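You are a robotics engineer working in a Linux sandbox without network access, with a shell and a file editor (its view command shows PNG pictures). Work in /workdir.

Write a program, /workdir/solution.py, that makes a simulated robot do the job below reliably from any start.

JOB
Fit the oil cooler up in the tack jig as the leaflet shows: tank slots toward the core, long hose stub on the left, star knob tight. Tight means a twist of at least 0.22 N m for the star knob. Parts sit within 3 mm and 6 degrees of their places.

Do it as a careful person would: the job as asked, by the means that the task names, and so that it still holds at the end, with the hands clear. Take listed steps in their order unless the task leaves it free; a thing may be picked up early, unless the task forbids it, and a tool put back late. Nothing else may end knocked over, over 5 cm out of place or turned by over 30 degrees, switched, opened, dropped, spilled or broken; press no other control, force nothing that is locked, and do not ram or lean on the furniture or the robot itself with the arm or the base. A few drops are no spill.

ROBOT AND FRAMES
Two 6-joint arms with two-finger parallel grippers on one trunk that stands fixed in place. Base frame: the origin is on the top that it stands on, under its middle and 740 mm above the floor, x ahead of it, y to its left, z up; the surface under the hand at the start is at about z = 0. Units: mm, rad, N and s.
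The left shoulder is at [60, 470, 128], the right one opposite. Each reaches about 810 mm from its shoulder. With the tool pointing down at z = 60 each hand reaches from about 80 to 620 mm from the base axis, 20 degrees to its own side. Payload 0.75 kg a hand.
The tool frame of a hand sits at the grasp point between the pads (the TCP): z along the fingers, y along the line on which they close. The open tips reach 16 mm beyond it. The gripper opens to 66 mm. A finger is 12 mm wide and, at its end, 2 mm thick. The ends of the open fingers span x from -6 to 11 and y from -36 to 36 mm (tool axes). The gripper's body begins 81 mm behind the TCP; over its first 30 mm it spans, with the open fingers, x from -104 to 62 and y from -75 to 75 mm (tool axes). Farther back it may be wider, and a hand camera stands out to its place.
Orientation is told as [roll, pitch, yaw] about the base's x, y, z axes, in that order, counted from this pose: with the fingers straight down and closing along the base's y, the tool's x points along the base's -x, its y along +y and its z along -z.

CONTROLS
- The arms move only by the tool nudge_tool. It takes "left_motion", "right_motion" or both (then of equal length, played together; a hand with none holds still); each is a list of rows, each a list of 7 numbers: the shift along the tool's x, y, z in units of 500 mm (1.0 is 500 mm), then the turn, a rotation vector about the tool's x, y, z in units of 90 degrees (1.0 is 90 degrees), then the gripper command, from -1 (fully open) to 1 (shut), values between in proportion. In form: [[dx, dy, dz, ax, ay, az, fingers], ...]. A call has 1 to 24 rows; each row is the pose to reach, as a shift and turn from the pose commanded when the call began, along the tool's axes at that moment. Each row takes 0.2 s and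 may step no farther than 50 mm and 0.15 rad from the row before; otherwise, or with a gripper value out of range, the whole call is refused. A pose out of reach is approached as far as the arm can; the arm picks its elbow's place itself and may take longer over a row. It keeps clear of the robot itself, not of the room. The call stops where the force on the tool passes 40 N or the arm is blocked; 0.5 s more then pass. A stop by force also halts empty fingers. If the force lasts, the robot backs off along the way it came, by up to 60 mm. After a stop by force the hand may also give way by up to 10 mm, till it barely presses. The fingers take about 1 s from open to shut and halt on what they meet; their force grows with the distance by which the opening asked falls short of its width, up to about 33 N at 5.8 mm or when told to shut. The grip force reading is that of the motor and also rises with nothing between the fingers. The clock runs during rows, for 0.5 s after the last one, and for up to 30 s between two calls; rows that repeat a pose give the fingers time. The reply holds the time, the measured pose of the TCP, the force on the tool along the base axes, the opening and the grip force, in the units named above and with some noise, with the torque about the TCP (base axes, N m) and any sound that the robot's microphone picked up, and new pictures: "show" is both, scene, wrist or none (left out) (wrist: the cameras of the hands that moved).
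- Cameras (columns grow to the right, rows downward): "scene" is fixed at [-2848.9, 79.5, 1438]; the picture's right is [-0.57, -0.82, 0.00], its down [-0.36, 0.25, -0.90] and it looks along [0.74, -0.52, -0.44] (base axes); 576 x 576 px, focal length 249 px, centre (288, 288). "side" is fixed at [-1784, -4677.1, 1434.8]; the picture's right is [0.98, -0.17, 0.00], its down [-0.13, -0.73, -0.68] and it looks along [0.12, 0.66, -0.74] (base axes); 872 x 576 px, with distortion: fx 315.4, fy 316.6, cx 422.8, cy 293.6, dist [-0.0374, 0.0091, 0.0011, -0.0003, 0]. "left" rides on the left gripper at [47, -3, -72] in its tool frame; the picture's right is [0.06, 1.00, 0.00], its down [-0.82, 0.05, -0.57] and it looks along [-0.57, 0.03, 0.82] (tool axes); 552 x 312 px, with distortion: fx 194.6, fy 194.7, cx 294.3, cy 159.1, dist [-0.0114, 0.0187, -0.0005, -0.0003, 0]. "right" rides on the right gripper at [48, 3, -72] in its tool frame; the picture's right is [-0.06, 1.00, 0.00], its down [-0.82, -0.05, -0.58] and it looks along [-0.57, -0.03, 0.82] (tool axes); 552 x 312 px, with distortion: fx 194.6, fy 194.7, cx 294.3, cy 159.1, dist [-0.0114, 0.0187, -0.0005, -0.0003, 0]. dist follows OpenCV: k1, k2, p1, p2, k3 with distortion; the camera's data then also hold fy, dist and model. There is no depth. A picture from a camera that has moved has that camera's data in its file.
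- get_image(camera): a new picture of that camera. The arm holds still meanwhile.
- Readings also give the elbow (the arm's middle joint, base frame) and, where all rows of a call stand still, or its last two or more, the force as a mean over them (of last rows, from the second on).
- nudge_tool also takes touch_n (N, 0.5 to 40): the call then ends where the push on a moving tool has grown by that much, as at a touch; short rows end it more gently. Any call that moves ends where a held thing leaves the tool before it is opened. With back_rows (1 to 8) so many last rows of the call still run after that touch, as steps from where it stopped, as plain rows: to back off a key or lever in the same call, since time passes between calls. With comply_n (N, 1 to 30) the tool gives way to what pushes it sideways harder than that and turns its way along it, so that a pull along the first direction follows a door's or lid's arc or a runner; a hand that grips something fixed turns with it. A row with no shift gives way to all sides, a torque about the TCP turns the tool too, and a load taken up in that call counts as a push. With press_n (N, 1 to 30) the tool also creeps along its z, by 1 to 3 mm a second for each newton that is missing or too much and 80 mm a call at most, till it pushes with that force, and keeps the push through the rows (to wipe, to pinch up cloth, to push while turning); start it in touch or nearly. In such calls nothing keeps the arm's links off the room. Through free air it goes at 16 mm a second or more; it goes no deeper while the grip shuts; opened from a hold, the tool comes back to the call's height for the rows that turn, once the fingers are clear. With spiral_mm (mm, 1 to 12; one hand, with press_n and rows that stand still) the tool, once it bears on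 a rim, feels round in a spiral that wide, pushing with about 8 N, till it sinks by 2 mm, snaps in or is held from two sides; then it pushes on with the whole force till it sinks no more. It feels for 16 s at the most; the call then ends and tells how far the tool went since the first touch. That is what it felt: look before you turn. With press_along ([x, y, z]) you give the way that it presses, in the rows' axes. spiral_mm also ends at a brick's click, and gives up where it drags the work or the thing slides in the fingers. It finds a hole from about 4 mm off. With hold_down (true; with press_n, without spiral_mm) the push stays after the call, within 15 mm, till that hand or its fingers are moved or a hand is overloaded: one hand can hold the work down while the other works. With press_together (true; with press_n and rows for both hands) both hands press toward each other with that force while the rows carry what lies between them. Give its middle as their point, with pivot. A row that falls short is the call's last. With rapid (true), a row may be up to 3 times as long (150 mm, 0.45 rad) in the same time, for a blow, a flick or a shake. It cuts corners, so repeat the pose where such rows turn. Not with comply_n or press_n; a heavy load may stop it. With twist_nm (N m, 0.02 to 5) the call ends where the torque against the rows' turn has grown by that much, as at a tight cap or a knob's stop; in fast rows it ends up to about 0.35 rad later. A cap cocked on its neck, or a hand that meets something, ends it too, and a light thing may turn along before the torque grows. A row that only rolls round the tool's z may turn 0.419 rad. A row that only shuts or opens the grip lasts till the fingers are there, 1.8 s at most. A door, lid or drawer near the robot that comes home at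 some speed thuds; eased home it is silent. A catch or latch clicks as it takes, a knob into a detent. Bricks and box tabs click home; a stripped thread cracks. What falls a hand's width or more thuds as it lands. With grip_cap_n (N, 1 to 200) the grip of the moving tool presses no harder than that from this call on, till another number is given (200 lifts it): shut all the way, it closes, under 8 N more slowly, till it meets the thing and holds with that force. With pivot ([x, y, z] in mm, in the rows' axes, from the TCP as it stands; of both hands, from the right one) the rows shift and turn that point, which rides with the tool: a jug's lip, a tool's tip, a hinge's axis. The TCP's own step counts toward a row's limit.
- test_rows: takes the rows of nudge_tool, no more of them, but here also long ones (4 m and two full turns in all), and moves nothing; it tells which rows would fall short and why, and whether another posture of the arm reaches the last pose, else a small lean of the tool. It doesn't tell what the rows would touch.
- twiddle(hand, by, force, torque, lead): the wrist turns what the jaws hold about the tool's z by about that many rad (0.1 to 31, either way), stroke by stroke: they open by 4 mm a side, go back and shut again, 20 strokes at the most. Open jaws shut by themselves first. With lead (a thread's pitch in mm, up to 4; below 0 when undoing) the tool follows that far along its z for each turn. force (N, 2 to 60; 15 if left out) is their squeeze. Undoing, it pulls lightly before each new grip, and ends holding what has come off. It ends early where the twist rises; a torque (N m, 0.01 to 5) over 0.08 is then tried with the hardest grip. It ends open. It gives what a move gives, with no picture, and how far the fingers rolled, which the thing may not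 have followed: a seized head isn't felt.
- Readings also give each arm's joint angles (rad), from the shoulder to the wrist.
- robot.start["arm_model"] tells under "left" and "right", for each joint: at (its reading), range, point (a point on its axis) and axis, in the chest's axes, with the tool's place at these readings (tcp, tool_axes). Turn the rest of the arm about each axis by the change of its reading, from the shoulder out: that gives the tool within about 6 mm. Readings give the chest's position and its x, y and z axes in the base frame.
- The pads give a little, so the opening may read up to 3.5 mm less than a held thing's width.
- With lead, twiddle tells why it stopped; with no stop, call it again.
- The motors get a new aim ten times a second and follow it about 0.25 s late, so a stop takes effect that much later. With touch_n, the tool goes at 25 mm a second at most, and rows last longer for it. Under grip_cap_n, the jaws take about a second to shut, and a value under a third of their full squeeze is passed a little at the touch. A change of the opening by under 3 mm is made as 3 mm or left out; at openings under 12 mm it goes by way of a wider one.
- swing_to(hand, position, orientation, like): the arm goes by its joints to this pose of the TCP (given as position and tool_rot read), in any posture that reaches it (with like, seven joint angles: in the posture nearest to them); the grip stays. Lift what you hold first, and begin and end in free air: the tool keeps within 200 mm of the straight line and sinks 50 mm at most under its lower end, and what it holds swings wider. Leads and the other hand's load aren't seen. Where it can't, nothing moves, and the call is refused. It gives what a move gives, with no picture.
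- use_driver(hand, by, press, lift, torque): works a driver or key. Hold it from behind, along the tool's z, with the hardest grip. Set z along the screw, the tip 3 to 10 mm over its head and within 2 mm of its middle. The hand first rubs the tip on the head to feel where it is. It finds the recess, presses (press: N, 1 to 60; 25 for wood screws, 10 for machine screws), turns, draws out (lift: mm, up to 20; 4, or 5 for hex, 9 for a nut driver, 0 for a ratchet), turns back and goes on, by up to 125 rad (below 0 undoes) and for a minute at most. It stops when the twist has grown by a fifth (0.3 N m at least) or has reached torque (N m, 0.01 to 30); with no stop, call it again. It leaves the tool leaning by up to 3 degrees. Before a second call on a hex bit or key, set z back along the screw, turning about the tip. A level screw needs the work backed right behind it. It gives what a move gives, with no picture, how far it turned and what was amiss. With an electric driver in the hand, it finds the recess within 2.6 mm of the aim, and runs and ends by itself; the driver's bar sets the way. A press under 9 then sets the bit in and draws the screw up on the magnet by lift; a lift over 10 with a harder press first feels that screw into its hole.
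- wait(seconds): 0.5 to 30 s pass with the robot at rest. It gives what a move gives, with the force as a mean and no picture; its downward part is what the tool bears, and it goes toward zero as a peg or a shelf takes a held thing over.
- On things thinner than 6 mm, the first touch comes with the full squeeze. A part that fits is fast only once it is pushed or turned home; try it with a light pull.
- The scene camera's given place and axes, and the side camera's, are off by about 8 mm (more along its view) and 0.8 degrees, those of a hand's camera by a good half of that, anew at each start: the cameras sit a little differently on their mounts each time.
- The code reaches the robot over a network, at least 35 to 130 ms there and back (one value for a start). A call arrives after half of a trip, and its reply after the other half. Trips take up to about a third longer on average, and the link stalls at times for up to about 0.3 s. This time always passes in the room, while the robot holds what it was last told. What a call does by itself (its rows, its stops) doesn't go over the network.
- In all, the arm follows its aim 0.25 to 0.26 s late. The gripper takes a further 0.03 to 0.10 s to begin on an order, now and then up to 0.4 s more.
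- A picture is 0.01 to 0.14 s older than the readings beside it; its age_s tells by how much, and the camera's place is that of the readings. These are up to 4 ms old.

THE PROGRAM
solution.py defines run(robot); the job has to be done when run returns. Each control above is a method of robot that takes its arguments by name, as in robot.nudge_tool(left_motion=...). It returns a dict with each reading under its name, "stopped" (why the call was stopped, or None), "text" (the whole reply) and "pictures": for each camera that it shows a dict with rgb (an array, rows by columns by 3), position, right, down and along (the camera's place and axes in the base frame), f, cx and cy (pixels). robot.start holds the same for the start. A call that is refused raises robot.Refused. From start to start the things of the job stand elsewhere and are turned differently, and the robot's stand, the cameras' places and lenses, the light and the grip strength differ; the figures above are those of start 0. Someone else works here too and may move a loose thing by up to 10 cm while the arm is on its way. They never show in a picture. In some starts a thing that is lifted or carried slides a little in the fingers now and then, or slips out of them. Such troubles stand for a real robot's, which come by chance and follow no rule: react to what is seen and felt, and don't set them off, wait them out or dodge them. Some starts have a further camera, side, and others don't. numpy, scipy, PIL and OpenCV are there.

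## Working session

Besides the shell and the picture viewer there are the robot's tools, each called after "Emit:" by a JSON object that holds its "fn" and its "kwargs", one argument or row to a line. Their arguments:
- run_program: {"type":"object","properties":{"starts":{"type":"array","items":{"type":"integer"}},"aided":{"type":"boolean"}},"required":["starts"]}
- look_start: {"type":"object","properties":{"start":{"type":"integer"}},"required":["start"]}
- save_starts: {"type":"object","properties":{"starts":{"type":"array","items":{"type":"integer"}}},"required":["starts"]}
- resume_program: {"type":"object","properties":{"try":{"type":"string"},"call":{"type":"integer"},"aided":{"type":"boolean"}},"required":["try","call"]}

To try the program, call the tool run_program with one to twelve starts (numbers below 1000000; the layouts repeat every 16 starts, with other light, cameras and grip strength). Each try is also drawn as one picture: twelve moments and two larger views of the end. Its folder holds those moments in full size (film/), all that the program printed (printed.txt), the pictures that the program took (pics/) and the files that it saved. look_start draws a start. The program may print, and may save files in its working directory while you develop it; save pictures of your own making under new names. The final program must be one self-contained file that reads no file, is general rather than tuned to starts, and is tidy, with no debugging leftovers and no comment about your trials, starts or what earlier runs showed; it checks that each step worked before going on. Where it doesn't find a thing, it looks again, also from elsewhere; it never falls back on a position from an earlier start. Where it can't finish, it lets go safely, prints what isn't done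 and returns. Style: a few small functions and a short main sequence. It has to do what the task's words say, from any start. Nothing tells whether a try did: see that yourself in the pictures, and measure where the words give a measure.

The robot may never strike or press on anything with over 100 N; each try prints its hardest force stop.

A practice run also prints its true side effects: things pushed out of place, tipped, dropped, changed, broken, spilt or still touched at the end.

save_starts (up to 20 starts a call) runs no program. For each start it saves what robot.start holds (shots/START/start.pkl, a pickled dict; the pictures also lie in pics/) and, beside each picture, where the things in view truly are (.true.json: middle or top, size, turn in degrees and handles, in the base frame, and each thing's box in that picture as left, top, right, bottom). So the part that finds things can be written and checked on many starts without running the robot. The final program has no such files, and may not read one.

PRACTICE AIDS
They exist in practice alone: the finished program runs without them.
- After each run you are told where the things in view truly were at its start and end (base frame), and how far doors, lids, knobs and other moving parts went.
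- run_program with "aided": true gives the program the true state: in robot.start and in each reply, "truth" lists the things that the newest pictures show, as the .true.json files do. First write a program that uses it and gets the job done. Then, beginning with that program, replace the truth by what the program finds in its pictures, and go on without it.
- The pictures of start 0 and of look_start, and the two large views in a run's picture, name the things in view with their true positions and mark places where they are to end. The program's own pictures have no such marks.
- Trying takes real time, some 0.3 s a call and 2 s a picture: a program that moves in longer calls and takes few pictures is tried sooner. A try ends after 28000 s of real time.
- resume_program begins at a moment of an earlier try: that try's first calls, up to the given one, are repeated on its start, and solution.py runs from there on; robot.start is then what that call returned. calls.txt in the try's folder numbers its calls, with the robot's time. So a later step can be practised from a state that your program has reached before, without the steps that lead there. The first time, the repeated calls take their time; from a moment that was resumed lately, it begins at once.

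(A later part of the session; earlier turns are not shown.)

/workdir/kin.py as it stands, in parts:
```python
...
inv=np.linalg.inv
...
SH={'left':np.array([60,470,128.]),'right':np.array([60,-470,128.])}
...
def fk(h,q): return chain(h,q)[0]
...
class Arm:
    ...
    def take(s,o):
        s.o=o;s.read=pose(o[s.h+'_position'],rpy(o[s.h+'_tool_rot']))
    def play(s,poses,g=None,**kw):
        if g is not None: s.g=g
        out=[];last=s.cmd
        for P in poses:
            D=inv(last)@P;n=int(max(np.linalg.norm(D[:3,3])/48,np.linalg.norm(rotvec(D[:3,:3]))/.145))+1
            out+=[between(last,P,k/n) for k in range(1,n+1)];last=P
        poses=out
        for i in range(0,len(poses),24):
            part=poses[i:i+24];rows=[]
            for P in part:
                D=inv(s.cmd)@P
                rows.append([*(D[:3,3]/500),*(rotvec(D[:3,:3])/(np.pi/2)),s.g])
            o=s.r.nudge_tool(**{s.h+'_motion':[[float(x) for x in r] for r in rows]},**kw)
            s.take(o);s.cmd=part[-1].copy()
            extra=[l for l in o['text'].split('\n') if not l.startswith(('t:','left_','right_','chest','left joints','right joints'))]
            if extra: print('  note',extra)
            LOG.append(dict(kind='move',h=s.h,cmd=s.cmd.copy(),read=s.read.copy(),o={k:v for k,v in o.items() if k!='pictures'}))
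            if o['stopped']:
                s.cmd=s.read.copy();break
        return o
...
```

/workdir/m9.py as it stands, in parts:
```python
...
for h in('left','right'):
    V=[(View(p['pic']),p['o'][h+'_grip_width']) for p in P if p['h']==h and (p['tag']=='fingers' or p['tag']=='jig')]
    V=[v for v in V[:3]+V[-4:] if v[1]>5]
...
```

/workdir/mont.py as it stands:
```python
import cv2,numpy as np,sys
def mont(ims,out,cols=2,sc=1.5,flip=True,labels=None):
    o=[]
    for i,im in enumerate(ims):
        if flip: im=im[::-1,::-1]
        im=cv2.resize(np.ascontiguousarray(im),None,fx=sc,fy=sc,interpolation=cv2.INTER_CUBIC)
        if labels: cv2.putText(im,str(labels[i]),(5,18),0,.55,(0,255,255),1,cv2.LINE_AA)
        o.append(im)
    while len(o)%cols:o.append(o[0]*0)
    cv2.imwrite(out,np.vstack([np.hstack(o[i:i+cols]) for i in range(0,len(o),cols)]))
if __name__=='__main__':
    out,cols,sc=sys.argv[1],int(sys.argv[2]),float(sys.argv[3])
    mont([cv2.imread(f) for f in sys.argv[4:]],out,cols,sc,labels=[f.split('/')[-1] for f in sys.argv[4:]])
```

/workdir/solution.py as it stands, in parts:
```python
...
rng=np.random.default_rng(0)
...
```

View /workdir/tmp/a.png

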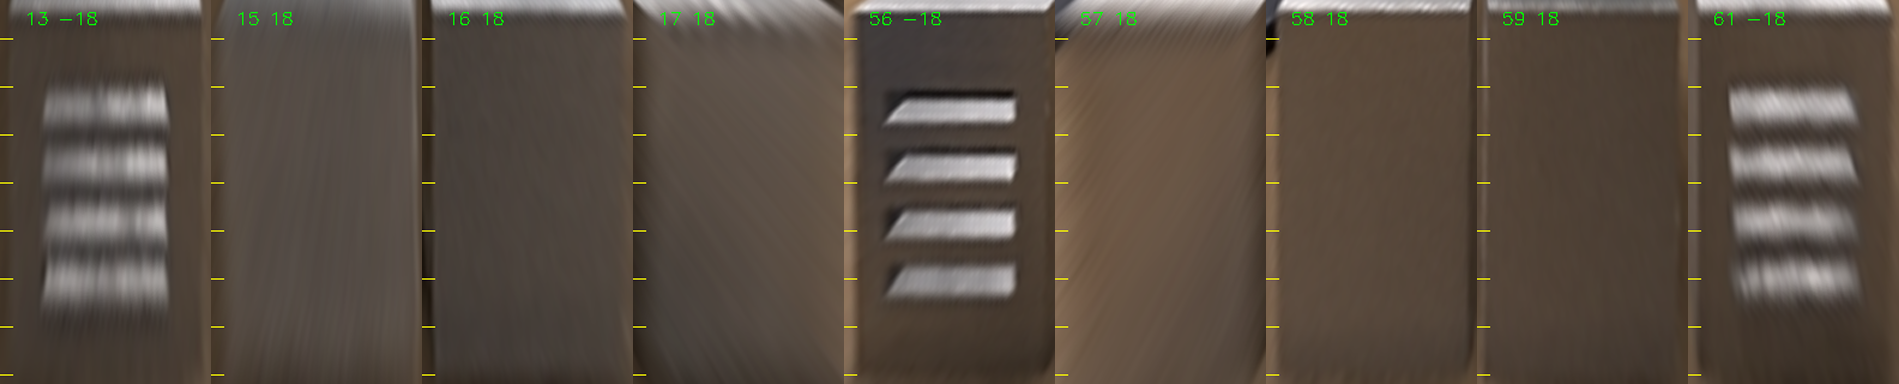

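```bash
mkdir -p /workdir/src /workdir/old; cd /workdir; mv m[0-9]*.py old/; cp solution.py old/collect.py
cat > src/a_geometry.py <<'EOF'
"""Fits the oil cooler up in its tack jig, guided by the two hand cameras.

Every thing is a wire model that is fitted to the edges in the pictures.  The fingers and the jig calibrate
the cameras and the arms.  Poses are 4 x 4 matrices in the base frame; lengths are in mm, angles in rad.
"""
from collections import namedtuple
from functools import cached_property
from itertools import product

import cv2
import numpy as np
from numpy.linalg import inv, norm, solve
from scipy.optimize import least_squares
from scipy.spatial import ConvexHull
from scipy.spatial.transform import Rotation


class Trouble(Exception):
    """A step did not work."""


# ---------------------------------------------------------------- poses

def pose(place=(0, 0, 0), axes=np.eye(3)):
    T = np.eye(4)
    T[:3, :3], T[:3, 3] = axes, place
    return T


def shift(x=0, y=0, z=0):
    return pose((x, y, z))


def turn(axis, angle):
    """The turn about axis 0, 1 or 2."""
    i, j, T = (axis + 1) % 3, (axis + 2) % 3, np.eye(4)
    T[i, i], T[i, j], T[j, i], T[j, j] = np.cos(angle), -np.sin(angle), np.sin(angle), np.cos(angle)
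    return T


def motion(x):
    """The pose for a shift and a rotation vector."""
    return pose(x[:3], cv2.Rodrigues(np.array(x[3:], float))[0])


def offset(A, B):
    """The shift and rotation vector from A to B, in A's axes."""
    D = inv(A) @ B
    return np.r_[D[:3, 3], Rotation.from_matrix(D[:3, :3]).as_rotvec()]


def apply(T, points):
    return points @ T[:3, :3].T + T[:3, 3]


def apart(A, B):
    return norm(A[:2, 3] - B[:2, 3])


DOWN = turn(1, np.pi)


# ---------------------------------------------------------------- models

class Shape:
    """Points on edges (place, direction, normal if it is a round side's outline, weight) and convex solids."""

    def __init__(self, edges=np.zeros((0, 10)), solids=()):
        self.edges, self.solids = edges, list(solids)

    def __add__(self, other):
        return Shape(np.vstack([self.edges, other.edges]), self.solids + other.solids)

    def at(self, T):
        R, e = T[:3, :3], self.edges
        return Shape(np.c_[apply(T, e[:, :3]), e[:, 3:6] @ R.T, e[:, 6:9] @ R.T, e[:, 9]],
                     [planes @ inv(T) for planes in self.solids])

    @cached_property
    def planes(self):
        return np.vstack(self.solids).astype(np.float32), np.cumsum([0] + [len(s) for s in self.solids[:-1]])

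    def gap(self, points):
        """How far the nearest of the points is outside the solids."""
        planes, first = self.planes
        return np.maximum.reduceat(planes[:, :3] @ points.T.astype(np.float32) + planes[:, 3:], first).min()

    def hides(self, eye, points):
        if not self.solids:
            return np.zeros(len(points), bool)
        planes, first = self.planes
        slope = planes[:, :3] @ (points - eye).T.astype(np.float32) + np.float32(1e-9)
        meet = -(planes @ np.float32([*eye, 1]) + np.float32(0.25))[:, None] / slope
        enter = np.maximum.reduceat(meet * (slope < 0), first)
        return (enter < np.minimum.reduceat(np.where(slope > 0, meet, np.float32(1)), first).clip(None, 1)).any(0)


def union(shapes):
    return sum(shapes, Shape())


def line(a, b, weight=1.0, normal=(0, 0, 0)):
    along = np.subtract(b, a)
    count = max(1, round(norm(along) / 2)) if weight else 0
    places = a + np.outer(np.arange(count) + 0.5, along / max(count, 1))
    return Shape(np.c_[places, np.tile([*along / norm(along), *normal, weight], (count, 1))])


def loop(corners, weight=1.0):
    return union(line(a, b, weight) for a, b in zip(corners, np.roll(corners, -1, 0)))


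def rect(x0, x1, y0, y1, z):
    return np.array([[x0, y0, z], [x1, y0, z], [x1, y1, z], [x0, y1, z]], float)


def circle(x, y, z, radius, angles=np.arange(12) * np.pi / 6):
    return np.c_[x + radius * np.cos(angles), y + radius * np.sin(angles), np.full(len(angles), z)]


def ring(x, y, z, radius, weight=1.0, start=0.0, sweep=2 * np.pi):
    count = max(2, round(max(radius / 2, 1.6) * sweep))
    angles = start + (np.arange(count) + 0.5) * sweep / count
    return Shape(np.c_[circle(x, y, z, radius, angles), circle(0, 0, 0, 1, angles + np.pi / 2),
                       np.tile([0, 0, 0, weight], (count, 1))])


def solid(*corners):
    return Shape(solids=[np.unique(ConvexHull(np.vstack(corners)).equations.round(6), axis=0)])


def prism(lower, upper, top=1.0, side=0.0, bottom=0.0):
    sides = union(line(a, b, side) for a, b in zip(lower, upper))
    return loop(upper, top) + sides + loop(lower, bottom) + solid(lower, upper)


def box(x0, x1, y0, y1, z0, z1, *weights):
    return prism(rect(x0, x1, y0, y1, z0), rect(x0, x1, y0, y1, z1), *weights)


def rod(x, y, z0, z1, radius, weight=1.0):
    sides = union(line((x, y, z0) + radius * n, (x, y, z1) + radius * n, weight, n)
                  for n in circle(0, 0, 0, 1, np.arange(16) * np.pi / 8))
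    return sides + solid(circle(x, y, z0, radius), circle(x, y, z1, radius))


def jig_shape():
    """The jig, with its origin on the table under the core's middle, y along the core and x toward the post."""
    shape = box(-45, 90, -155, 155, 0, 11.8, 1, 0, 0.3) + box(60.4, 79.8, -13.7, 13.7, 12, 98, 1, 1, 1)
    shape += rod(42, 0, 12, 121, 4) + ring(42, 0, 122.5, 3) + rod(70, 0, 98, 110, 3) + ring(70, 0, 112.4, 1.6)
    profile = [(20.7, 12), (34.5, 12), (34.5, 38.1), (24.7, 38.1), (20.7, 32.2)]
    for a, b in product((1, -1), repeat=2):
        shape += prism(*(np.array([(a * x, b * y, z) for x, z in profile]) for y in (40.2, 63.9)), 1, 1, 1)
        shape += rod(a * 11, b * 133, 12, 22, 3, 0.5) + ring(a * 11, b * 133, 24.3, 1.6, 0.5)
    return shape


def knob_shape():
    lobe = ring(15, 0, 26.5, 5.8, 1, -1.4, 2.8) + ring(0, 0, 26.5, 16, 1, 0.4, 0.25)
    lobes = union(lobe.at(turn(2, k * np.pi / 3)) for k in range(6))
    return lobes + ring(0, 0, 27, 4, 2) + rod(0, 0, 14, 26.5, 21, 0) + rod(0, 0, 0, 14, 10, 0)


def finger_shape(opening):
    """The outline of both fingers in the tool's frame."""
    shape = Shape()
    for side in (1, -1):
        def at(x, y, z):
            return x, side * (opening / 2 + y), z
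        shape += line(at(8.8, 1.7, 13.7), at(17.5, 21.1, -30)) + line(at(-1.1, -0.2, 13.7), at(-18.9, 4.8, -35))
        shape += line(at(8.8, -0.2, 13.7), at(-1.1, -0.2, 13.7), 3)
    return shape


JIG = jig_shape()
SHAPES = {
    "foot plate": (box(-31, 31, -20, 20, 0, 3.7) + ring(21, 11, 3.7, 3.7, 2) + ring(21, -11, 3.7, 3.7, 2)
                   + box(-27.7, 1.6, -16.7, 16.7, 3.7, 13.7, 0.3)
                   + prism(rect(-27.7, 1.6, -16.7, 16.7, 13.7), rect(-26.3, 0.2, -15.3, 15.3, 16.1))),
    "core": box(-80, 80, -20, 20, 0, 86, 1, 0.3, 0.3),
    "tank": box(-18, 18, -20, 20, 0, 76, 1, 0.3, 0.4) + loop(rect(-15.3, 15.3, -17.3, 17.3, 76)),
    "lid": box(-18, 18, -20, 20, 6, 12, 1, 0, 0.2) + ring(0, 0, 12, 10.1) + box(-15, 15, -17, 17, 0, 6, 0),
    "hose stub": (ring(0, 0, 44, 6) + ring(0, 0, 44, 8.9) + rod(0, 0, 11.3, 43, 9.4, 0.3)
                  + ring(0, 0, 11.3, 13) + rod(0, 0, 8, 11.3, 13, 0)),
    "boss": ring(0, 0, 24, 6.1) + ring(0, 0, 24, 12.2) + rod(0, 0, 8, 23.5, 13, 0.2) + ring(0, 0, 8, 13, 0.2),
    "strap": box(-47, 47, -13, 13, 0, 10, 1, 0.3, 0.5) + ring(9, 0, 10, 4.75, 2) + ring(37, 0, 10, 3.75, 2),
    "star knob": knob_shape(),
}
EOF
cat > src/b_vision.py <<'EOF'


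# ---------------------------------------------------------------- fitting models to pictures

Fit = namedtuple("Fit", "pose quality seen information")


class View:
    """A picture of a hand's camera, with the arm's joint readings and the part that the fingers leave free."""

    def __init__(self, arm, picture):
        self.arm, self.joints, self.opening = arm, arm.joints, arm.opening
        self.image = picture["rgb"].astype(np.float32)
        self.focal = np.array([picture["f"], picture["fy"]])
        self.centre = np.array([picture["cx"], picture["cy"]]) - 0.5
        self.distortion = picture["dist"]
        self.camera = arm.tool @ arm.mount
        self.free = np.ones(self.image.shape[:2], np.uint8)

    def mask_fingers(self):
        outline = np.array([(-1.1, -0.2, 13.7), (8.8, -0.2, 13.7), (8.8, 1.7, 13.7), (18.5, 23, -35), (22, 22, -43)])
        for side in (1, -1):
            corners = np.vstack([(-23, 6, -46), outline]) + (0, self.opening / 2, 0)
            uv = self.project(apply(inv(self.arm.mount), corners * (1, side, 1)))
            uv = np.vstack([uv, uv[-1] + (side * 500, 0), (uv[-1, 0] + side * 500, 999), uv[0] + 5 * (uv[0] - uv[1])])
            cv2.fillPoly(self.free, [uv.round().astype(np.int32)], 0)
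        self.free = cv2.erode(self.free, np.ones((7, 7), np.uint8))
        return self

    def project(self, points):
        """Pixels of points that are given in the camera's frame."""
        x, y = (points[..., k] / np.maximum(points[..., 2], 1) for k in (0, 1))
        k1, k2, p1, p2 = self.distortion[:4]
        r = np.minimum(x * x + y * y, 6)
        scale = 1 + k1 * r + k2 * r * r + 2 * p1 * y + 2 * p2 * x
        return np.stack([x * scale + p2 * r, y * scale + p1 * r], -1) * self.focal + self.centre

    def pixels(self, points):
        return self.project(apply(inv(self.camera), points))

    def sample(self, uv, image=None):
        uv = uv.astype(np.float32)
        return cv2.remap(self.image if image is None else image, uv[..., 0], uv[..., 1],
                         cv2.INTER_CUBIC if image is None else cv2.INTER_NEAREST)

    def shows(self, uv):
        u, v = (uv[..., k].clip(0, self.free.shape[1 - k] - 1).round().astype(int) for k in (0, 1))
        return (self.free[v, u] > 0) & (np.minimum(u, v) > 3) & (u < self.free.shape[1] - 4) & (v < len(self.free) - 4)

    @cached_property
    def edge_maps(self):
        """For eight directions, how clearly each pixel lies near an edge with that normal."""
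        strength, angle = edge_field(cv2.GaussianBlur(self.image, (0, 0), 0.7))
        energies = (strength * np.maximum(2 * np.cos(angle - k * np.pi / 4) - 1, 0) for k in range(8))
        return np.array([cv2.GaussianBlur(e / (e + 36) * self.free, (0, 0), 1.4) for e in energies])

    def visible(self, shape, T, others):
        """The shape's visible edge points, with their pixels, their normals in the picture and their weights."""
        to_camera, eye = inv(self.camera) @ T, (inv(T) @ self.camera)[:3, 3]
        edges, sight = shape.edges, shape.edges[:, :3] - eye
        edges = edges[abs((edges[:, 6:9] * sight).sum(1)) < 0.195 * norm(sight, axis=1)]
        inside = apply(to_camera, edges[:, :3])
        edges = edges[self.shows(self.project(inside)) & (inside[:, 2] > 15)]
        edges = edges[~shape.hides(eye, edges[:, :3]) & ~others.hides(self.camera[:3, 3], apply(T, edges[:, :3]))]
        uv = self.project(apply(to_camera, edges[:, :3]))
        along = self.project(apply(to_camera, edges[:, :3] + edges[:, 3:6])) - uv
        length = norm(along, axis=1) + 1e-9
        return edges[:, :3], uv, along[:, ::-1] * (1, -1) / length[:, None], edges[:, 9] * np.minimum(length, 1)

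    def match(self, shape, T, others, reach):
        """For each visible point: how its pixel follows the pose, how far off the edge is, and two weights."""
        points, uv, normal, weight = self.visible(shape, T, others)
        if not len(points):
            return np.zeros((0, 9))
        steps = np.arange(-reach - 1, reach + 1.1, 0.5)
        across = uv[:, None] + steps[:, None] * normal[:, None]
        profile = sum(self.sample(across + k * normal[:, None, ::-1] * (1, -1)) for k in (-1, 0, 1)) / 3
        slope, steps = norm(profile[:, 2:] - profile[:, :-2], axis=2), steps[2:-2]
        a, b, c = slope[:, :-2], slope[:, 1:-1], slope[:, 2:]
        peaks = b * (b >= a) * (b > c)
        best = np.arange(len(b)), (peaks * np.exp(-(steps / reach) ** 2)).argmax(1)
        error = steps[best[1]] + 0.25 * (a - c)[best] / np.minimum((a - 2 * b + c)[best], -1e-6)
        to_camera = inv(self.camera) @ T
        inside = apply(to_camera, points)
        pull = normal * self.focal / inside[:, 2:]
        pull = np.c_[pull, -(pull * inside[:, :2]).sum(1) / inside[:, 2]] @ to_camera[:3, :3]
        clear = peaks[best] ** 2 / (peaks[best] ** 2 + 100)
        return np.c_[pull, np.cross(points, pull), error * (clear > 0), weight * clear, weight]

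    def score(self, shape, T, others, changes):
        """How well the shape's edges meet the picture's after each of the changes of its pose."""
        points, _, normal, weight = self.visible(shape, T, others)
        every = slice(None, None, len(points) // 250 + 1)
        direction = (np.arctan2(normal[every, 1], normal[every, 0]) * 8 / np.pi).round().astype(int) % 8
        moved = (inv(self.camera) @ T @ changes).astype(np.float32)
        uv = self.project(points[every].astype(np.float32) @ moved[:, :3, :3].transpose(0, 2, 1) + moved[:, None, :3, 3])
        u, v = (uv[..., k].clip(0, self.free.shape[1 - k] - 1).round().astype(int) for k in (0, 1))
        return self.edge_maps[direction, v, u] @ weight[every]


def edge_field(image):
    """The energy of the colour gradient and twice its direction."""
    gx, gy = cv2.Sobel(image, -1, 1, 0) / 8, cv2.Sobel(image, -1, 0, 1) / 8
    return cv2.cartToPolar((gx * gx - gy * gy).sum(2), 2 * (gx * gy).sum(2))


def refine(views, shape, T, expected, spread, others=Shape(), reaches=(4, 3, 2, 2)):
    """Moves the shape from T onto the edges; spread tells how far it may be from the expected pose."""
    prior = np.diag(np.array(spread, float) ** -2)
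    for reach in reaches:
        rows = np.vstack([view.match(shape, T, others, reach) for view in views])
        slopes, error, step = rows[:, :6], rows[:, 6], np.zeros(6)
        for _ in range(4):
            weight = rows[:, 7] / (1 + ((error - slopes @ step) / (0.3 * reach)) ** 2) ** 2
            information = slopes.T @ (slopes * weight[:, None])
            step = solve(information + prior, slopes.T @ (weight * error) - prior @ offset(expected, T))
        T = T @ motion(step)
    return Fit(T, weight.sum() / (rows[:, 8].sum() + 3), rows[:, 8].sum(), information)


def locate(views, shape, expected, spread, others=Shape(), tries=1500):
    """The best fit of the shape, searched for within the spread round the expected pose."""
    draws = np.random.default_rng(0).normal(size=(tries, 6)) * spread
    changes = np.tile(np.eye(4), (tries, 1, 1))
    changes[:, :3, :3], changes[:, :3, 3] = Rotation.from_rotvec(draws[:, 3:]).as_matrix(), draws[:, :3]
    best = np.argsort(-sum(view.score(shape, expected, others, changes) for view in views))[:3]
    fits = [refine(views, shape, expected @ change, expected, spread, others) for change in (np.eye(4), *changes[best])]
    return max(fits, key=lambda fit: fit.quality * np.sqrt(fit.seen))
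EOF
cat > src/c_arm.py <<'EOF'


# ---------------------------------------------------------------- the arms

UPPER_ARM, ELBOW_LEAD, FOREARM, HAND = 305.94, np.arctan(0.2), 300.0, 199.7
JOINT_MIN = np.array([-2.6, -1.7, 0.5, -1.6, 0.2, -2.97])
JOINT_MAX = np.array([2.6, 1.15, 3.0, 1.6, 2.12, 2.97])
SLACK = np.array([2, 11, 7, 4, 6, 3]) / 1000        # how far friction holds each joint back
SAG = np.array([0, 17, 8, 0, 0, 0]) / 1000          # how far weight draws it on
FULL_OPENING = 66.0


def forward(shoulder, q):
    return (pose(shoulder) @ turn(2, q[0]) @ turn(1, q[1]) @ shift(60, 0, 300) @ turn(1, q[2] - np.pi / 2)
            @ shift(FOREARM) @ turn(0, q[3]) @ turn(1, q[4]) @ turn(0, q[5]) @ shift(HAND) @ turn(1, np.pi / 2))


def inverse(shoulder, T):
    wrist = T[:3, 3] - HAND * T[:3, 2] - shoulder
    span = min(norm(wrist), UPPER_ARM + FOREARM - 0.01)
    lead = np.arccos((UPPER_ARM ** 2 + span ** 2 - FOREARM ** 2) / (2 * UPPER_ARM * span))
    bend = np.arccos((span ** 2 - UPPER_ARM ** 2 - FOREARM ** 2) / (2 * UPPER_ARM * FOREARM))
    q = np.arctan2(wrist[1], wrist[0]), np.arctan2(norm(wrist[:2]), wrist[2]) - lead - ELBOW_LEAD, bend + ELBOW_LEAD
    M = (turn(2, q[0]) @ turn(1, q[1] + q[2] - np.pi / 2)).T[:3, :3] @ T[:3, :3] @ turn(1, -np.pi / 2)[:3, :3]
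    return np.r_[q, np.arctan2(M[1, 0], -M[2, 0]), np.arccos(M[0, 0].clip(-1, 1)), np.arctan2(M[0, 1], M[0, 2])]


class Arm:
    """One arm.  Its poses are true ones: the readings with the calibrated joint errors added."""

    def __init__(self, robot, side):
        self.robot, self.side = robot, side
        self.sign = 1 if side == "left" else -1
        self.shoulder = np.array([60.0, 470 * self.sign, 128])
        self.errors, self.trim, self.grip = np.zeros(6), -SAG, FULL_OPENING
        self.aim = self.read(robot.start)
        picture = robot.start["pictures"][side]
        axes = Rotation.from_matrix(np.c_[picture["right"], picture["down"], picture["along"]]).as_matrix()
        self.mount = inv(self.aim) @ pose(picture["position"], axes)

    def read(self, reply):
        axes = Rotation.from_euler("xyz", reply[self.side + "_tool_rot"]).as_matrix()
        reading = pose(reply[self.side + "_position"], axes) @ DOWN
        self.joints, self.opening = inverse(self.shoulder, reading), reply[self.side + "_grip_width"]
        return reading

    def true(self, joints):
        return forward(self.shoulder, joints + self.errors)

    @property
    def tool(self):
        return self.true(self.joints)

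    def solve(self, T):
        return inverse(self.shoulder, T) - self.errors

    def reaches(self, T):
        q = self.solve(T)
        return (q > JOINT_MIN).all() and (q < JOINT_MAX).all()

    def look(self):
        reply = self.robot.get_image(camera=self.side)
        self.read(reply)
        return View(self, reply["pictures"][self.side]).mask_fingers()

    def play(self, path, pace=1.0, **options):
        """Commands these joint angles one after the other.  Returns why the arm stopped short, or None."""
        poses, last = [], inverse(self.shoulder, self.aim)
        for q in path:
            course = [forward(self.shoulder, last + (q - last) * k) for k in np.linspace(0, 1, 9)]
            steps = np.array([offset(a, b) for a, b in zip(course, course[1:])])
            count = int(8 * max(norm(steps[:, :3], axis=1).max() / 45, norm(steps[:, 3:], axis=1).max() / 0.14) / pace) + 1
            poses += [forward(self.shoulder, last + (q - last) * (k + 1) / count) for k in range(count)]
            last = q
        for first in range(0, len(poses), 24):
            part = poses[first:first + 24]
            rows = [[*offset(self.aim, T) / np.repeat([500, np.pi / 2], 3), 1 - 2 * self.grip / FULL_OPENING] for T in part]
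            reply = self.robot.nudge_tool(**{self.side + "_motion": np.array(rows).tolist()}, **options)
            reading = self.read(reply)
            self.aim = reading if reply["stopped"] else part[-1]
            if reply["stopped"]:
                return reply["stopped"]
        return None

    def set_grip(self, opening):
        self.grip = float(np.clip(opening, 0, FULL_OPENING))
        self.play([inverse(self.shoulder, self.aim)] * 5)

    def lead(self, T):
        """How far each joint's command has to be ahead while the tool sinks at T."""
        return SLACK * np.where(self.solve(T) - self.solve(shift(z=2) @ T) > -2e-4, 1, -1)

    def settle(self, T, before=()):
        """Comes down on T with all joints' slack taken up, and learns by how much they fall short."""
        q, lead = self.solve(T), self.lead(T)
        back, goal = q + self.trim - lead - 0.006 * np.sign(lead), q + self.trim + lead
        stopped = self.play([*before, back, back, goal, goal, goal])
        if not stopped:
            self.trim = self.trim + (q - self.joints).clip(-0.03, 0.03)
        return stopped

    def sink(self, start, end, pace=0.15, **options):
        """Goes straight down from a settled pose."""
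        step, count = offset(start, end), int(norm(end[:3, 3] - start[:3, 3]) / 6) + 1
        poses = [start @ motion(step * (k + 1) / count) for k in range(count)] + [end, end]
        return self.play([self.solve(T) + self.trim + self.lead(start) for T in poses], pace, **options)
EOF
cat > build.py <<'EOF'
import glob,sys
src=''.join(open(f).read() for f in sorted(glob.glob('/workdir/src/*.py')))
open('/workdir/prog.py','w').write(src)
if len(sys.argv)>1:
    if sys.argv[1]=='final': open('/workdir/solution.py','w').write(src)
    else: open('/workdir/solution.py','w').write(src+'\n\n'+open('/workdir/devtail.py').read()+open(sys.argv[1]).read())
EOF
cat > devtail.py <<'EOF'
import pickle,time,traceback
np.set_printoptions(suppress=True,linewidth=200,precision=2)
LOG=[]
class Spy:
    def __init__(s,r): s.r=r;s.start=r.start;s.Refused=r.Refused;LOG.append(('start',{},s.slim(r.start)))
    def slim(s,o): return {k:({c:p for c,p in v.items() if c in('left','right')} if k=='pictures' and v else v) for k,v in o.items()}
    def __getattr__(s,n):
        f=getattr(s.r,n)
        def g(**k):
            o=f(**k);LOG.append((n,k,s.slim(o)))
            extra=[l for l in o['text'].split('\n') if l and not l.startswith(('t:','left_','right_','chest','left joints','right joints'))]
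            if (extra and n!='get_image') or o['stopped']: print('   [%d %s]'%(len(LOG)-1,n),o['stopped'],extra)
            return o
        return g
def dev(f):
    def run(robot):
        try: f(Spy(robot))
        except Exception: traceback.print_exc(file=__import__('sys').stdout)
        finally: pickle.dump(LOG,open('log.pkl','wb'))
    return run
EOF
python3 build.py; python3 - <<'EOF'
import sys;sys.path.insert(0,'/workdir')
from prog import *
import kin,time,pickle
q=np.array([.3,.2,1.2,.1,1.5,-.7]);print(abs(forward(kin.SH['left'],q)-kin.fk('left',q)).max(),inverse(kin.SH['left'],kin.fk('left',q)))
class R:pass
np.set_printoptions(suppress=True,linewidth=200,precision=2)
for s in range(16):
    r=R();r.start=pickle.load(open(f'shots/{s}/start.pkl','rb'))
    for h in('left','right'):
        a=Arm(r,h);v=View(a,r.start['pictures'][h]);v.camera=np.eye(4);t=time.time()
        f=locate([v],finger_shape(a.opening),inv(a.mount),[4.5,3,5,.005,.005,.005],tries=4000)
        print(s,h,round(f.quality,2),inv(f.pose)[:3,3],round(time.time()-t,2))
EOF
```

```text
5.551115123125783e-17 [ 0.3         0.20000244  1.19999293  0.09999997  1.50000461 -0.69999954]
0 left 0.93 [ 47.16  -3.71 -72.62] 0.25
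0 right 0.79 [ 49.25   4.56 -73.63] 0.2
1 left 0.79 [ 47.04  -3.67 -67.48] 0.16
1 right 0.86 [ 47.68   2.62 -71.94] 0.21
2 left 0.84 [ 45.15  -6.67 -68.23] 0.16
2 right 0.88 [ 43.6    0.94 -73.1 ] 0.19
3 left 0.85 [ 46.74  -2.94 -65.25] 0.21
3 right 0.89 [ 40.42   1.64 -72.6 ] 0.22
4 left 0.79 [ 50.96  -1.12 -69.89] 0.22
4 right 0.89 [ 44.89  -2.16 -69.56] 0.21
5 left 0.85 [ 50.7    0.87 -71.26] 0.16
5 right 0.78 [ 48.02  -2.28 -70.72] 0.15
6 left 0.8 [ 46.83  -2.66 -74.55] 0.21
6 right 0.84 [ 52.72  -0.27 -73.39] 0.17
7 left 0.91 [ 54.33   1.13 -72.72] 0.16
7 right 0.87 [ 46.42  -2.43 -72.79] 0.16
8 left 0.83 [ 42.75  -2.64 -65.35] 0.2
8 right 0.83 [ 48.88   2.03 -74.74] 0.17
9 left 0.83 [ 54.73  -2.15 -78.18] 0.15
9 right 0.71 [ 51.5    3.46 -68.96] 0.2
10 left 0.85 [ 45.57  -3.31 -70.17] 0.17
10 right 0.9 [ 49.72   4.64 -70.03] 0.21
11 left 0.8 [ 49.16  -3.87 -67.5 ] 0.18
11 right 0.9 [ 49.65   1.02 -65.4 ] 0.2
12 left 0.9 [ 50.94   0.49 -80.96] 0.19
12 right 0.82 [ 47.62   4.63 -74.95] 0.23
13 left 0.83 [ 43.16  -4.8  -65.29] 0.2
13 right 0.8 [ 47.67  -0.68 -72.96] 0.18
14 left 0.8 [ 40.22  -1.39 -58.59] 0.23
14 right 0.9 [ 45.64   4.63 -69.03] 0.22
15 left 0.36 [ 52.9    2.13 -69.94] 0.26
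15 right 0.84 [ 55.18  -0.86 -80.93] 0.19
```

```bash
cd /workdir; cat > dv.py <<'EOF'
import sys;sys.path.insert(0,'/workdir')
from prog import *
import pickle,time,json,glob
from mont import mont
np.set_printoptions(suppress=True,linewidth=200,precision=2)
class R:pass
def drawn(view,items,sc=2,box=None,mask=True):
    im=view.image.clip(0,255).astype(np.uint8)[...,::-1].copy()
    if mask: im[view.free==0]=im[view.free==0]//2+np.uint8([50,0,0])
    im=cv2.resize(im,None,fx=sc,fy=sc,interpolation=cv2.INTER_CUBIC)
    for k,it in enumerate(items):
        _,uv,_,_=view.visible(it[0],it[1],it[2] if len(it)>2 else Shape())
        for u in (uv+.5)*sc-.5: cv2.circle(im,(int(u[0]*16),int(u[1]*16)),12,[(0,255,0),(255,0,255),(255,255,0),(0,255,255)][k%4],-1,cv2.LINE_8,4)
    if box is not None: im=im[int(box[2]*sc):int(box[3]*sc),int(box[0]*sc):int(box[1]*sc)]
    return im
NAMES={'small core':'core','hold-down strap':'strap','foot plate':'foot plate','slotted tank':'tank','tank lid':'lid','long hose stub':'hose stub','short threaded boss':'boss','star knob':'star knob'}
def things(s):
    D={}
    for ss in (s%16,):
      for f in glob.glob(f'/workdir/shots/{ss}/pics/*.true.json'):
        for t in json.load(open(f))['things']: D[(t['name'],*t['centre'])]=t
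    return list(D.values())
def truth(s):
    return [(NAMES[t['name']],shift(*t['centre'][:2])@turn(2,np.radians(t['yaw']+90*(t['name']=='hold-down strap')))) for t in things(s) if t['name'] in NAMES]
EOF
cat > t1.py <<'EOF'
from dv import *
ims=[]
for s in range(16):
    r=R();r.start=pickle.load(open(f'shots/{s}/start.pkl','rb'))
    for h in('left','right'):
        a=Arm(r,h);v=View(a,r.start['pictures'][h]);v.camera=np.eye(4);t=time.time()
        S=finger_shape(a.opening).at(inv(a.mount))
        f=locate([v],S,np.eye(4),[3,3,8,.005,.005,.005],tries=6000)
        print(s,h,round(f.quality,2),offset(np.eye(4),f.pose)*[1,1,1,1e3,1e3,1e3],round(time.time()-t,2))
        if s in(9,15):
            a.mount=a.mount@inv(f.pose);im=drawn(v,[(S,f.pose)]);v.mask_fingers();ims+=[im,drawn(v,[])]
mont(ims,'tmp/a.png',2,.7,False)
EOF
python3 t1.py | tail -8
```

```text
12 left 0.91 [-4.09 -3.04 10.51  3.55 -1.2  -2.37] 0.26
12 right 0.83 [-1.24 -0.46  3.03 -4.21 -0.59 -0.53] 0.28
13 left 0.83 [ 2.31 -0.17 -6.47  7.09 -0.07  0.82] 0.24
13 right 0.8 [ 4.41 -0.33  0.68  0.25  0.1   4.74] 0.21
14 left 0.8 [ -1.83   1.04 -14.1   -1.32  -4.2    5.37] 0.23
14 right 0.9 [-1.47  1.35 -2.82 -0.58  1.49  4.68] 0.2
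15 left 0.71 [-8.33  3.78 11.19 -1.1  -2.88  5.28] 0.18
15 right 0.84 [ 5.28  2.08 12.16  1.97  2.7  -1.16] 0.24
```

View /workdir/tmp/a.png

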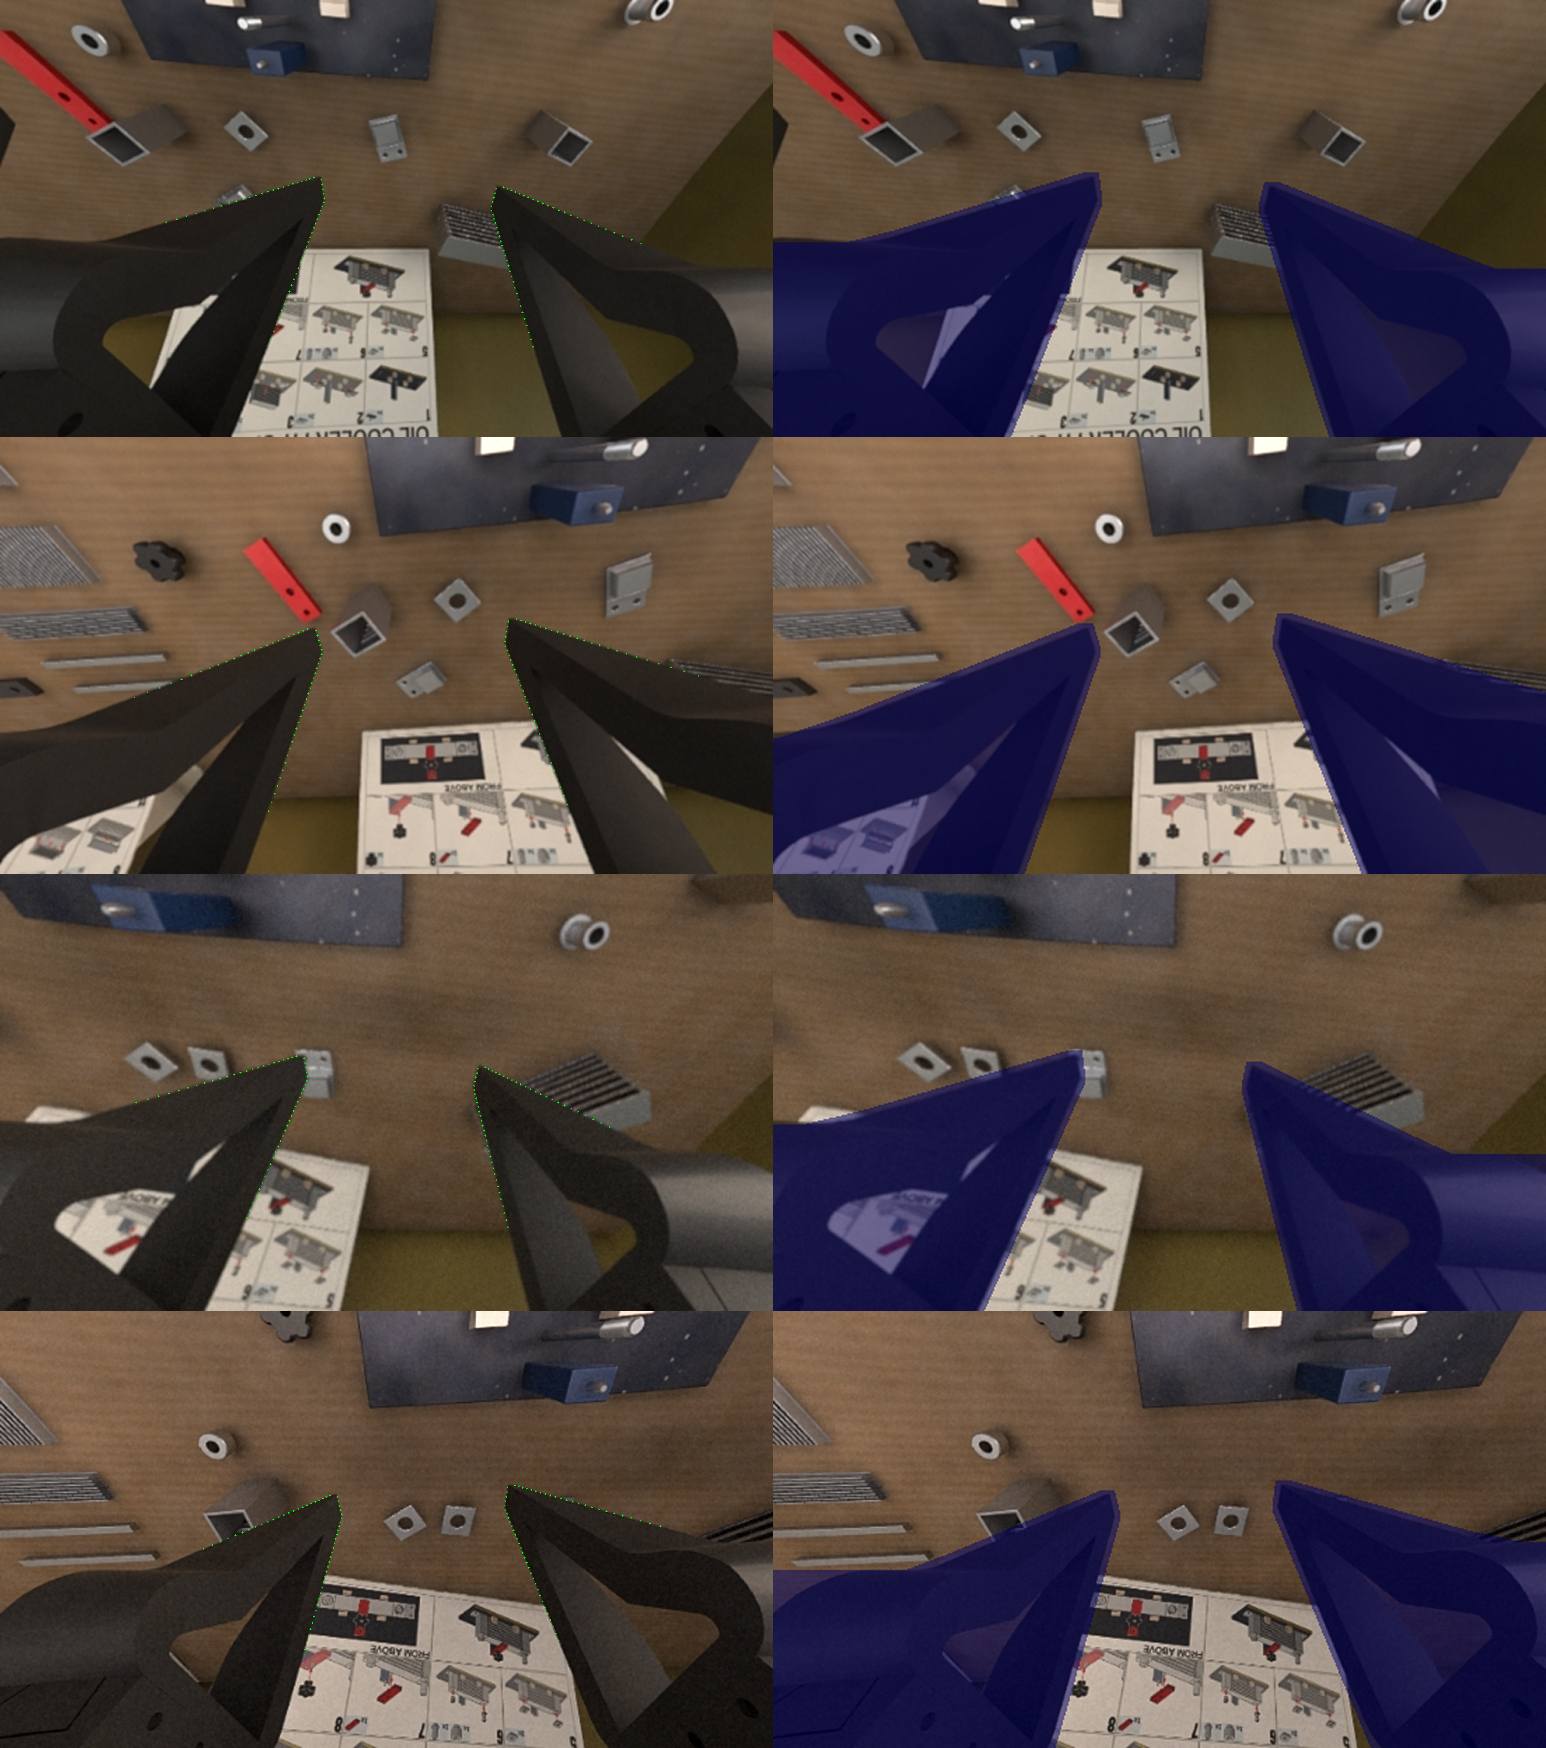

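```bash
cd /workdir; cat > t2.py <<'EOF'
from dv import *
r=R();r.start=pickle.load(open(f'shots/0/start.pkl','rb'))
def polar(arm,radius,azimuth,z,tilt=0,yaw=0):
    return pose(arm.shoulder*(1,1,0))@turn(2,arm.sign*np.radians(azimuth))@shift(radius,0,z)@turn(2,arm.sign*np.radians(yaw))@turn(1,np.radians(tilt))@DOWN
S=[(500,-70,220,0,0),(500,-45,220,0,0),(460,-25,220,0,0),(440,-2,220,0,0),(310,-8,220,10,0),(360,-38,220,5,0),(380,-60,220,5,0),(330,-80,220,10,0),(210,-70,220,10,0),(200,-25,220,10,0)]
X,Y=np.meshgrid(np.arange(-30,680,2.),np.arange(-520,580,2.),indexing='ij')
ims=[]
for z in(12,76):
  C=np.zeros(X.shape)
  for h in('left','right'):
    a=Arm(r,h)
    for s in S:
        if h=='right' and s[1]>-10 and s[0]>400:continue
        T=polar(a,*s);a.joints=a.solve(T)
        if z==12:print(h,s,a.reaches(T),T[:3,3],a.joints)
        v=View(a,r.start['pictures'][h]).mask_fingers();P=np.stack([X,Y,z+0*X],-1)
        d=P-v.camera[:3,3];c=-d[...,2]/norm(d,axis=-1)
        C+=v.shows(v.pixels(P))*(c>.72)
  im=cv2.applyColorMap((C*40).clip(0,255).astype(np.uint8),cv2.COLORMAP_JET)
  for s in range(16):
    for k,T in truth(s): cv2.circle(im,(int((T[1,3]+520)/2),int((T[0,3]+30)/2)),2,(255,255,255),-1)
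  ims.append(im)
mont(ims,'tmp/a.png',2,1.4)
EOF
python3 t2.py
```

```text
left (500, -70, 220, 0, 0) True [231.01   0.15 220.  ] [-1.22  0.55  0.8  -0.    1.8  -0.  ]
left (500, -45, 220, 0, 0) True [413.55 116.45 220.  ] [-0.79  0.55  0.8   0.    1.8   0.  ]
left (460, -25, 220, 0, 0) True [476.9 275.6 220. ] [-0.44  0.36  1.1   0.    1.68 -0.  ]
left (440, -2, 220, 0, 0) True [499.73 454.64 220.  ] [-0.03  0.28  1.22 -0.    1.64  0.  ]
left (310, -8, 220, 10, 0) True [366.98 426.86 220.  ] [-0.14 -0.05  1.67  0.    1.7   0.  ]
left (360, -38, 220, 5, 0) True [343.68 248.36 220.  ] [-0.66  0.06  1.53  0.    1.64 -0.  ]
left (380, -60, 220, 5, 0) True [250.   140.91 220.  ] [-1.05  0.13  1.44  0.    1.66  0.  ]
left (330, -80, 220, 10, 0) True [117.3  145.01 220.  ] [-1.4   0.02  1.59 -0.    1.71 -0.  ]
left (210, -70, 220, 10, 0) True [131.82 272.66 220.  ] [-1.22 -0.38  1.99 -0.    1.7   0.  ]
left (200, -25, 220, 10, 0) True [241.26 385.48 220.  ] [-0.44 -0.41  2.02 -0.    1.71 -0.  ]
right (500, -70, 220, 0, 0) True [231.01  -0.15 220.  ] [1.22 0.55 0.8  0.   1.8  0.  ]
right (500, -45, 220, 0, 0) True [ 413.55 -116.45  220.  ] [ 0.79  0.55  0.8  -0.    1.8  -0.  ]
right (460, -25, 220, 0, 0) True [ 476.9 -275.6  220. ] [ 0.44  0.36  1.1  -0.    1.68  0.  ]
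right (310, -8, 220, 10, 0) True [ 366.98 -426.86  220.  ] [ 0.14 -0.05  1.67 -0.    1.7  -0.  ]
right (360, -38, 220, 5, 0) True [ 343.68 -248.36  220.  ] [ 0.66  0.06  1.53 -0.    1.64  0.  ]
right (380, -60, 220, 5, 0) True [ 250.   -140.91  220.  ] [ 1.05  0.13  1.44 -0.    1.66 -0.  ]
right (330, -80, 220, 10, 0) True [ 117.3  -145.01  220.  ] [1.4  0.02 1.59 0.   1.71 0.  ]
right (210, -70, 220, 10, 0) True [ 131.82 -272.66  220.  ] [ 1.22 -0.38  1.99  0.    1.7  -0.  ]
right (200, -25, 220, 10, 0) True [ 241.26 -385.48  220.  ] [ 0.44 -0.41  2.02  0.    1.71  0.  ]
```

View /workdir/tmp/a.png

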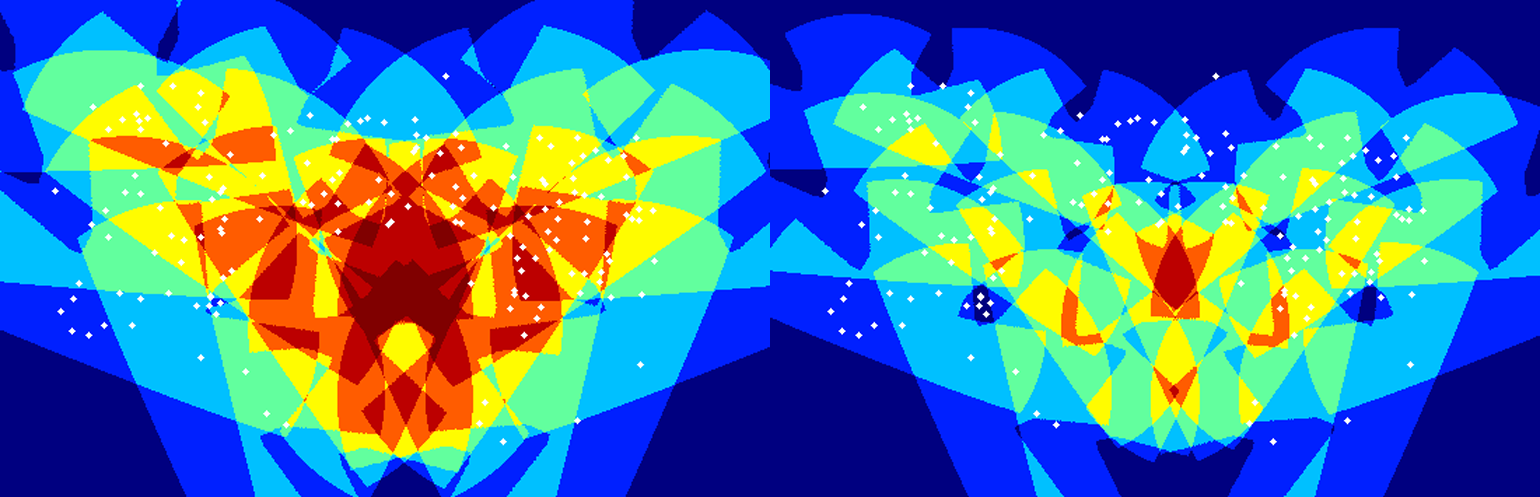

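```bash
cd /workdir; cat > t2.py <<'EOF'
from dv import *
r=R();r.start=pickle.load(open(f'shots/0/start.pkl','rb'))
def polar(arm,radius,azimuth,z,tilt=0,yaw=0):
    return pose(arm.shoulder*(1,1,0))@turn(2,arm.sign*np.radians(azimuth))@shift(radius,0,z)@turn(2,arm.sign*np.radians(yaw))@turn(1,np.radians(tilt))@DOWN
S=np.array([(480,-66,240,0,0),(480,-45,240,0,0),(460,-25,250,0,0),(440,-2,250,0,0),(310,-15,260,10,0),(360,-48,260,5,0),(330,-75,260,10,0),(210,-70,260,10,0),(200,-15,260,20,0)],float)
A={h:Arm(r,h) for h in('left','right')};V={h:View(A[h],r.start['pictures'][h]).mask_fingers() for h in A}
def cover(s,P):
    C=0
    for h,a in A.items():
        T=polar(a,*s)
        if not a.reaches(T) or a.solve(T)[2]<.7 or norm(T[:2,3])<200 or T[0,3]>500 or s[2]<220 or s[2]>300 or abs(s[4])>40: return None
        v=V[h];v.camera=T@a.mount;d=P-v.camera[:3,3];l=norm(d,axis=-1);c=-d[...,2]/l
        C=C+v.shows(v.pixels(P))*np.clip((c-.6)/.2,0,1)*np.minimum(1,330/l)
    return C
X,Y,Z=np.meshgrid(np.arange(40,600,12.),np.arange(0,540,12.),[12,76],indexing='ij');P=np.stack([X,Y,Z],-1).reshape(-1,3)
P=P[(norm(P[:,:2]-(60,470),axis=1)>130)&(norm(P[:,:2],axis=1)>80)]
Cs=[cover(s,P) for s in S];cost=lambda Cs:np.exp(-sum(Cs)*1.1).mean();best=cost(Cs);rng=np.random.default_rng(0);print(best)
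for it in range(5000):
    i=rng.integers(len(S));s=S[i]+rng.integers(-2,3,5)*[10,3,10,5,10]*(rng.random(5)<.5);c=cover(s,P)
    if c is None:continue
    n=Cs[:i]+[c]+Cs[i+1:]
    if cost(n)<best:best=cost(n);Cs=n;S[i]=s
print(best,S.astype(int).tolist(),[polar(A['left'],*s)[:3,3].round() for s in S])
X,Y=np.meshgrid(np.arange(-30,680,2.),np.arange(-520,580,2.),indexing='ij')
ims=[]
for z in(12,76):
  C=sum(cover(s,np.stack([X,Y,z+0*X],-1)) for s in S)
  im=cv2.applyColorMap((C*40).clip(0,255).astype(np.uint8),cv2.COLORMAP_JET)
  for s in range(16):
    for k,T in truth(s): cv2.circle(im,(int((T[1,3]+520)/2),int((T[0,3]+30)/2)),2,(255,255,255),-1)
  ims.append(im)
mont(ims,'tmp/a.png',2,1.4)
EOF
time python3 t2.py
```

```text
0.07771923296689702
0.01607881402998444 [[380, -36, 300, 15, -30], [430, -42, 300, 5, -10], [420, -34, 290, 10, 0], [340, -23, 300, 20, -40], [270, -6, 300, 20, -10], [350, -30, 300, 20, 40], [330, -72, 300, 20, -40], [200, -76, 300, 20, 10], [170, -12, 300, 20, 0]] [array([367., 247., 300.]), array([380., 182., 300.]), array([408., 235., 290.]), array([373., 337., 300.]), array([329., 442., 300.]), array([363., 295., 300.]), array([162., 156., 300.]), array([108., 276., 300.]), array([226., 435., 300.])]
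real	0m14.459s
user	0m13.675s
sys	0m0.969s
```

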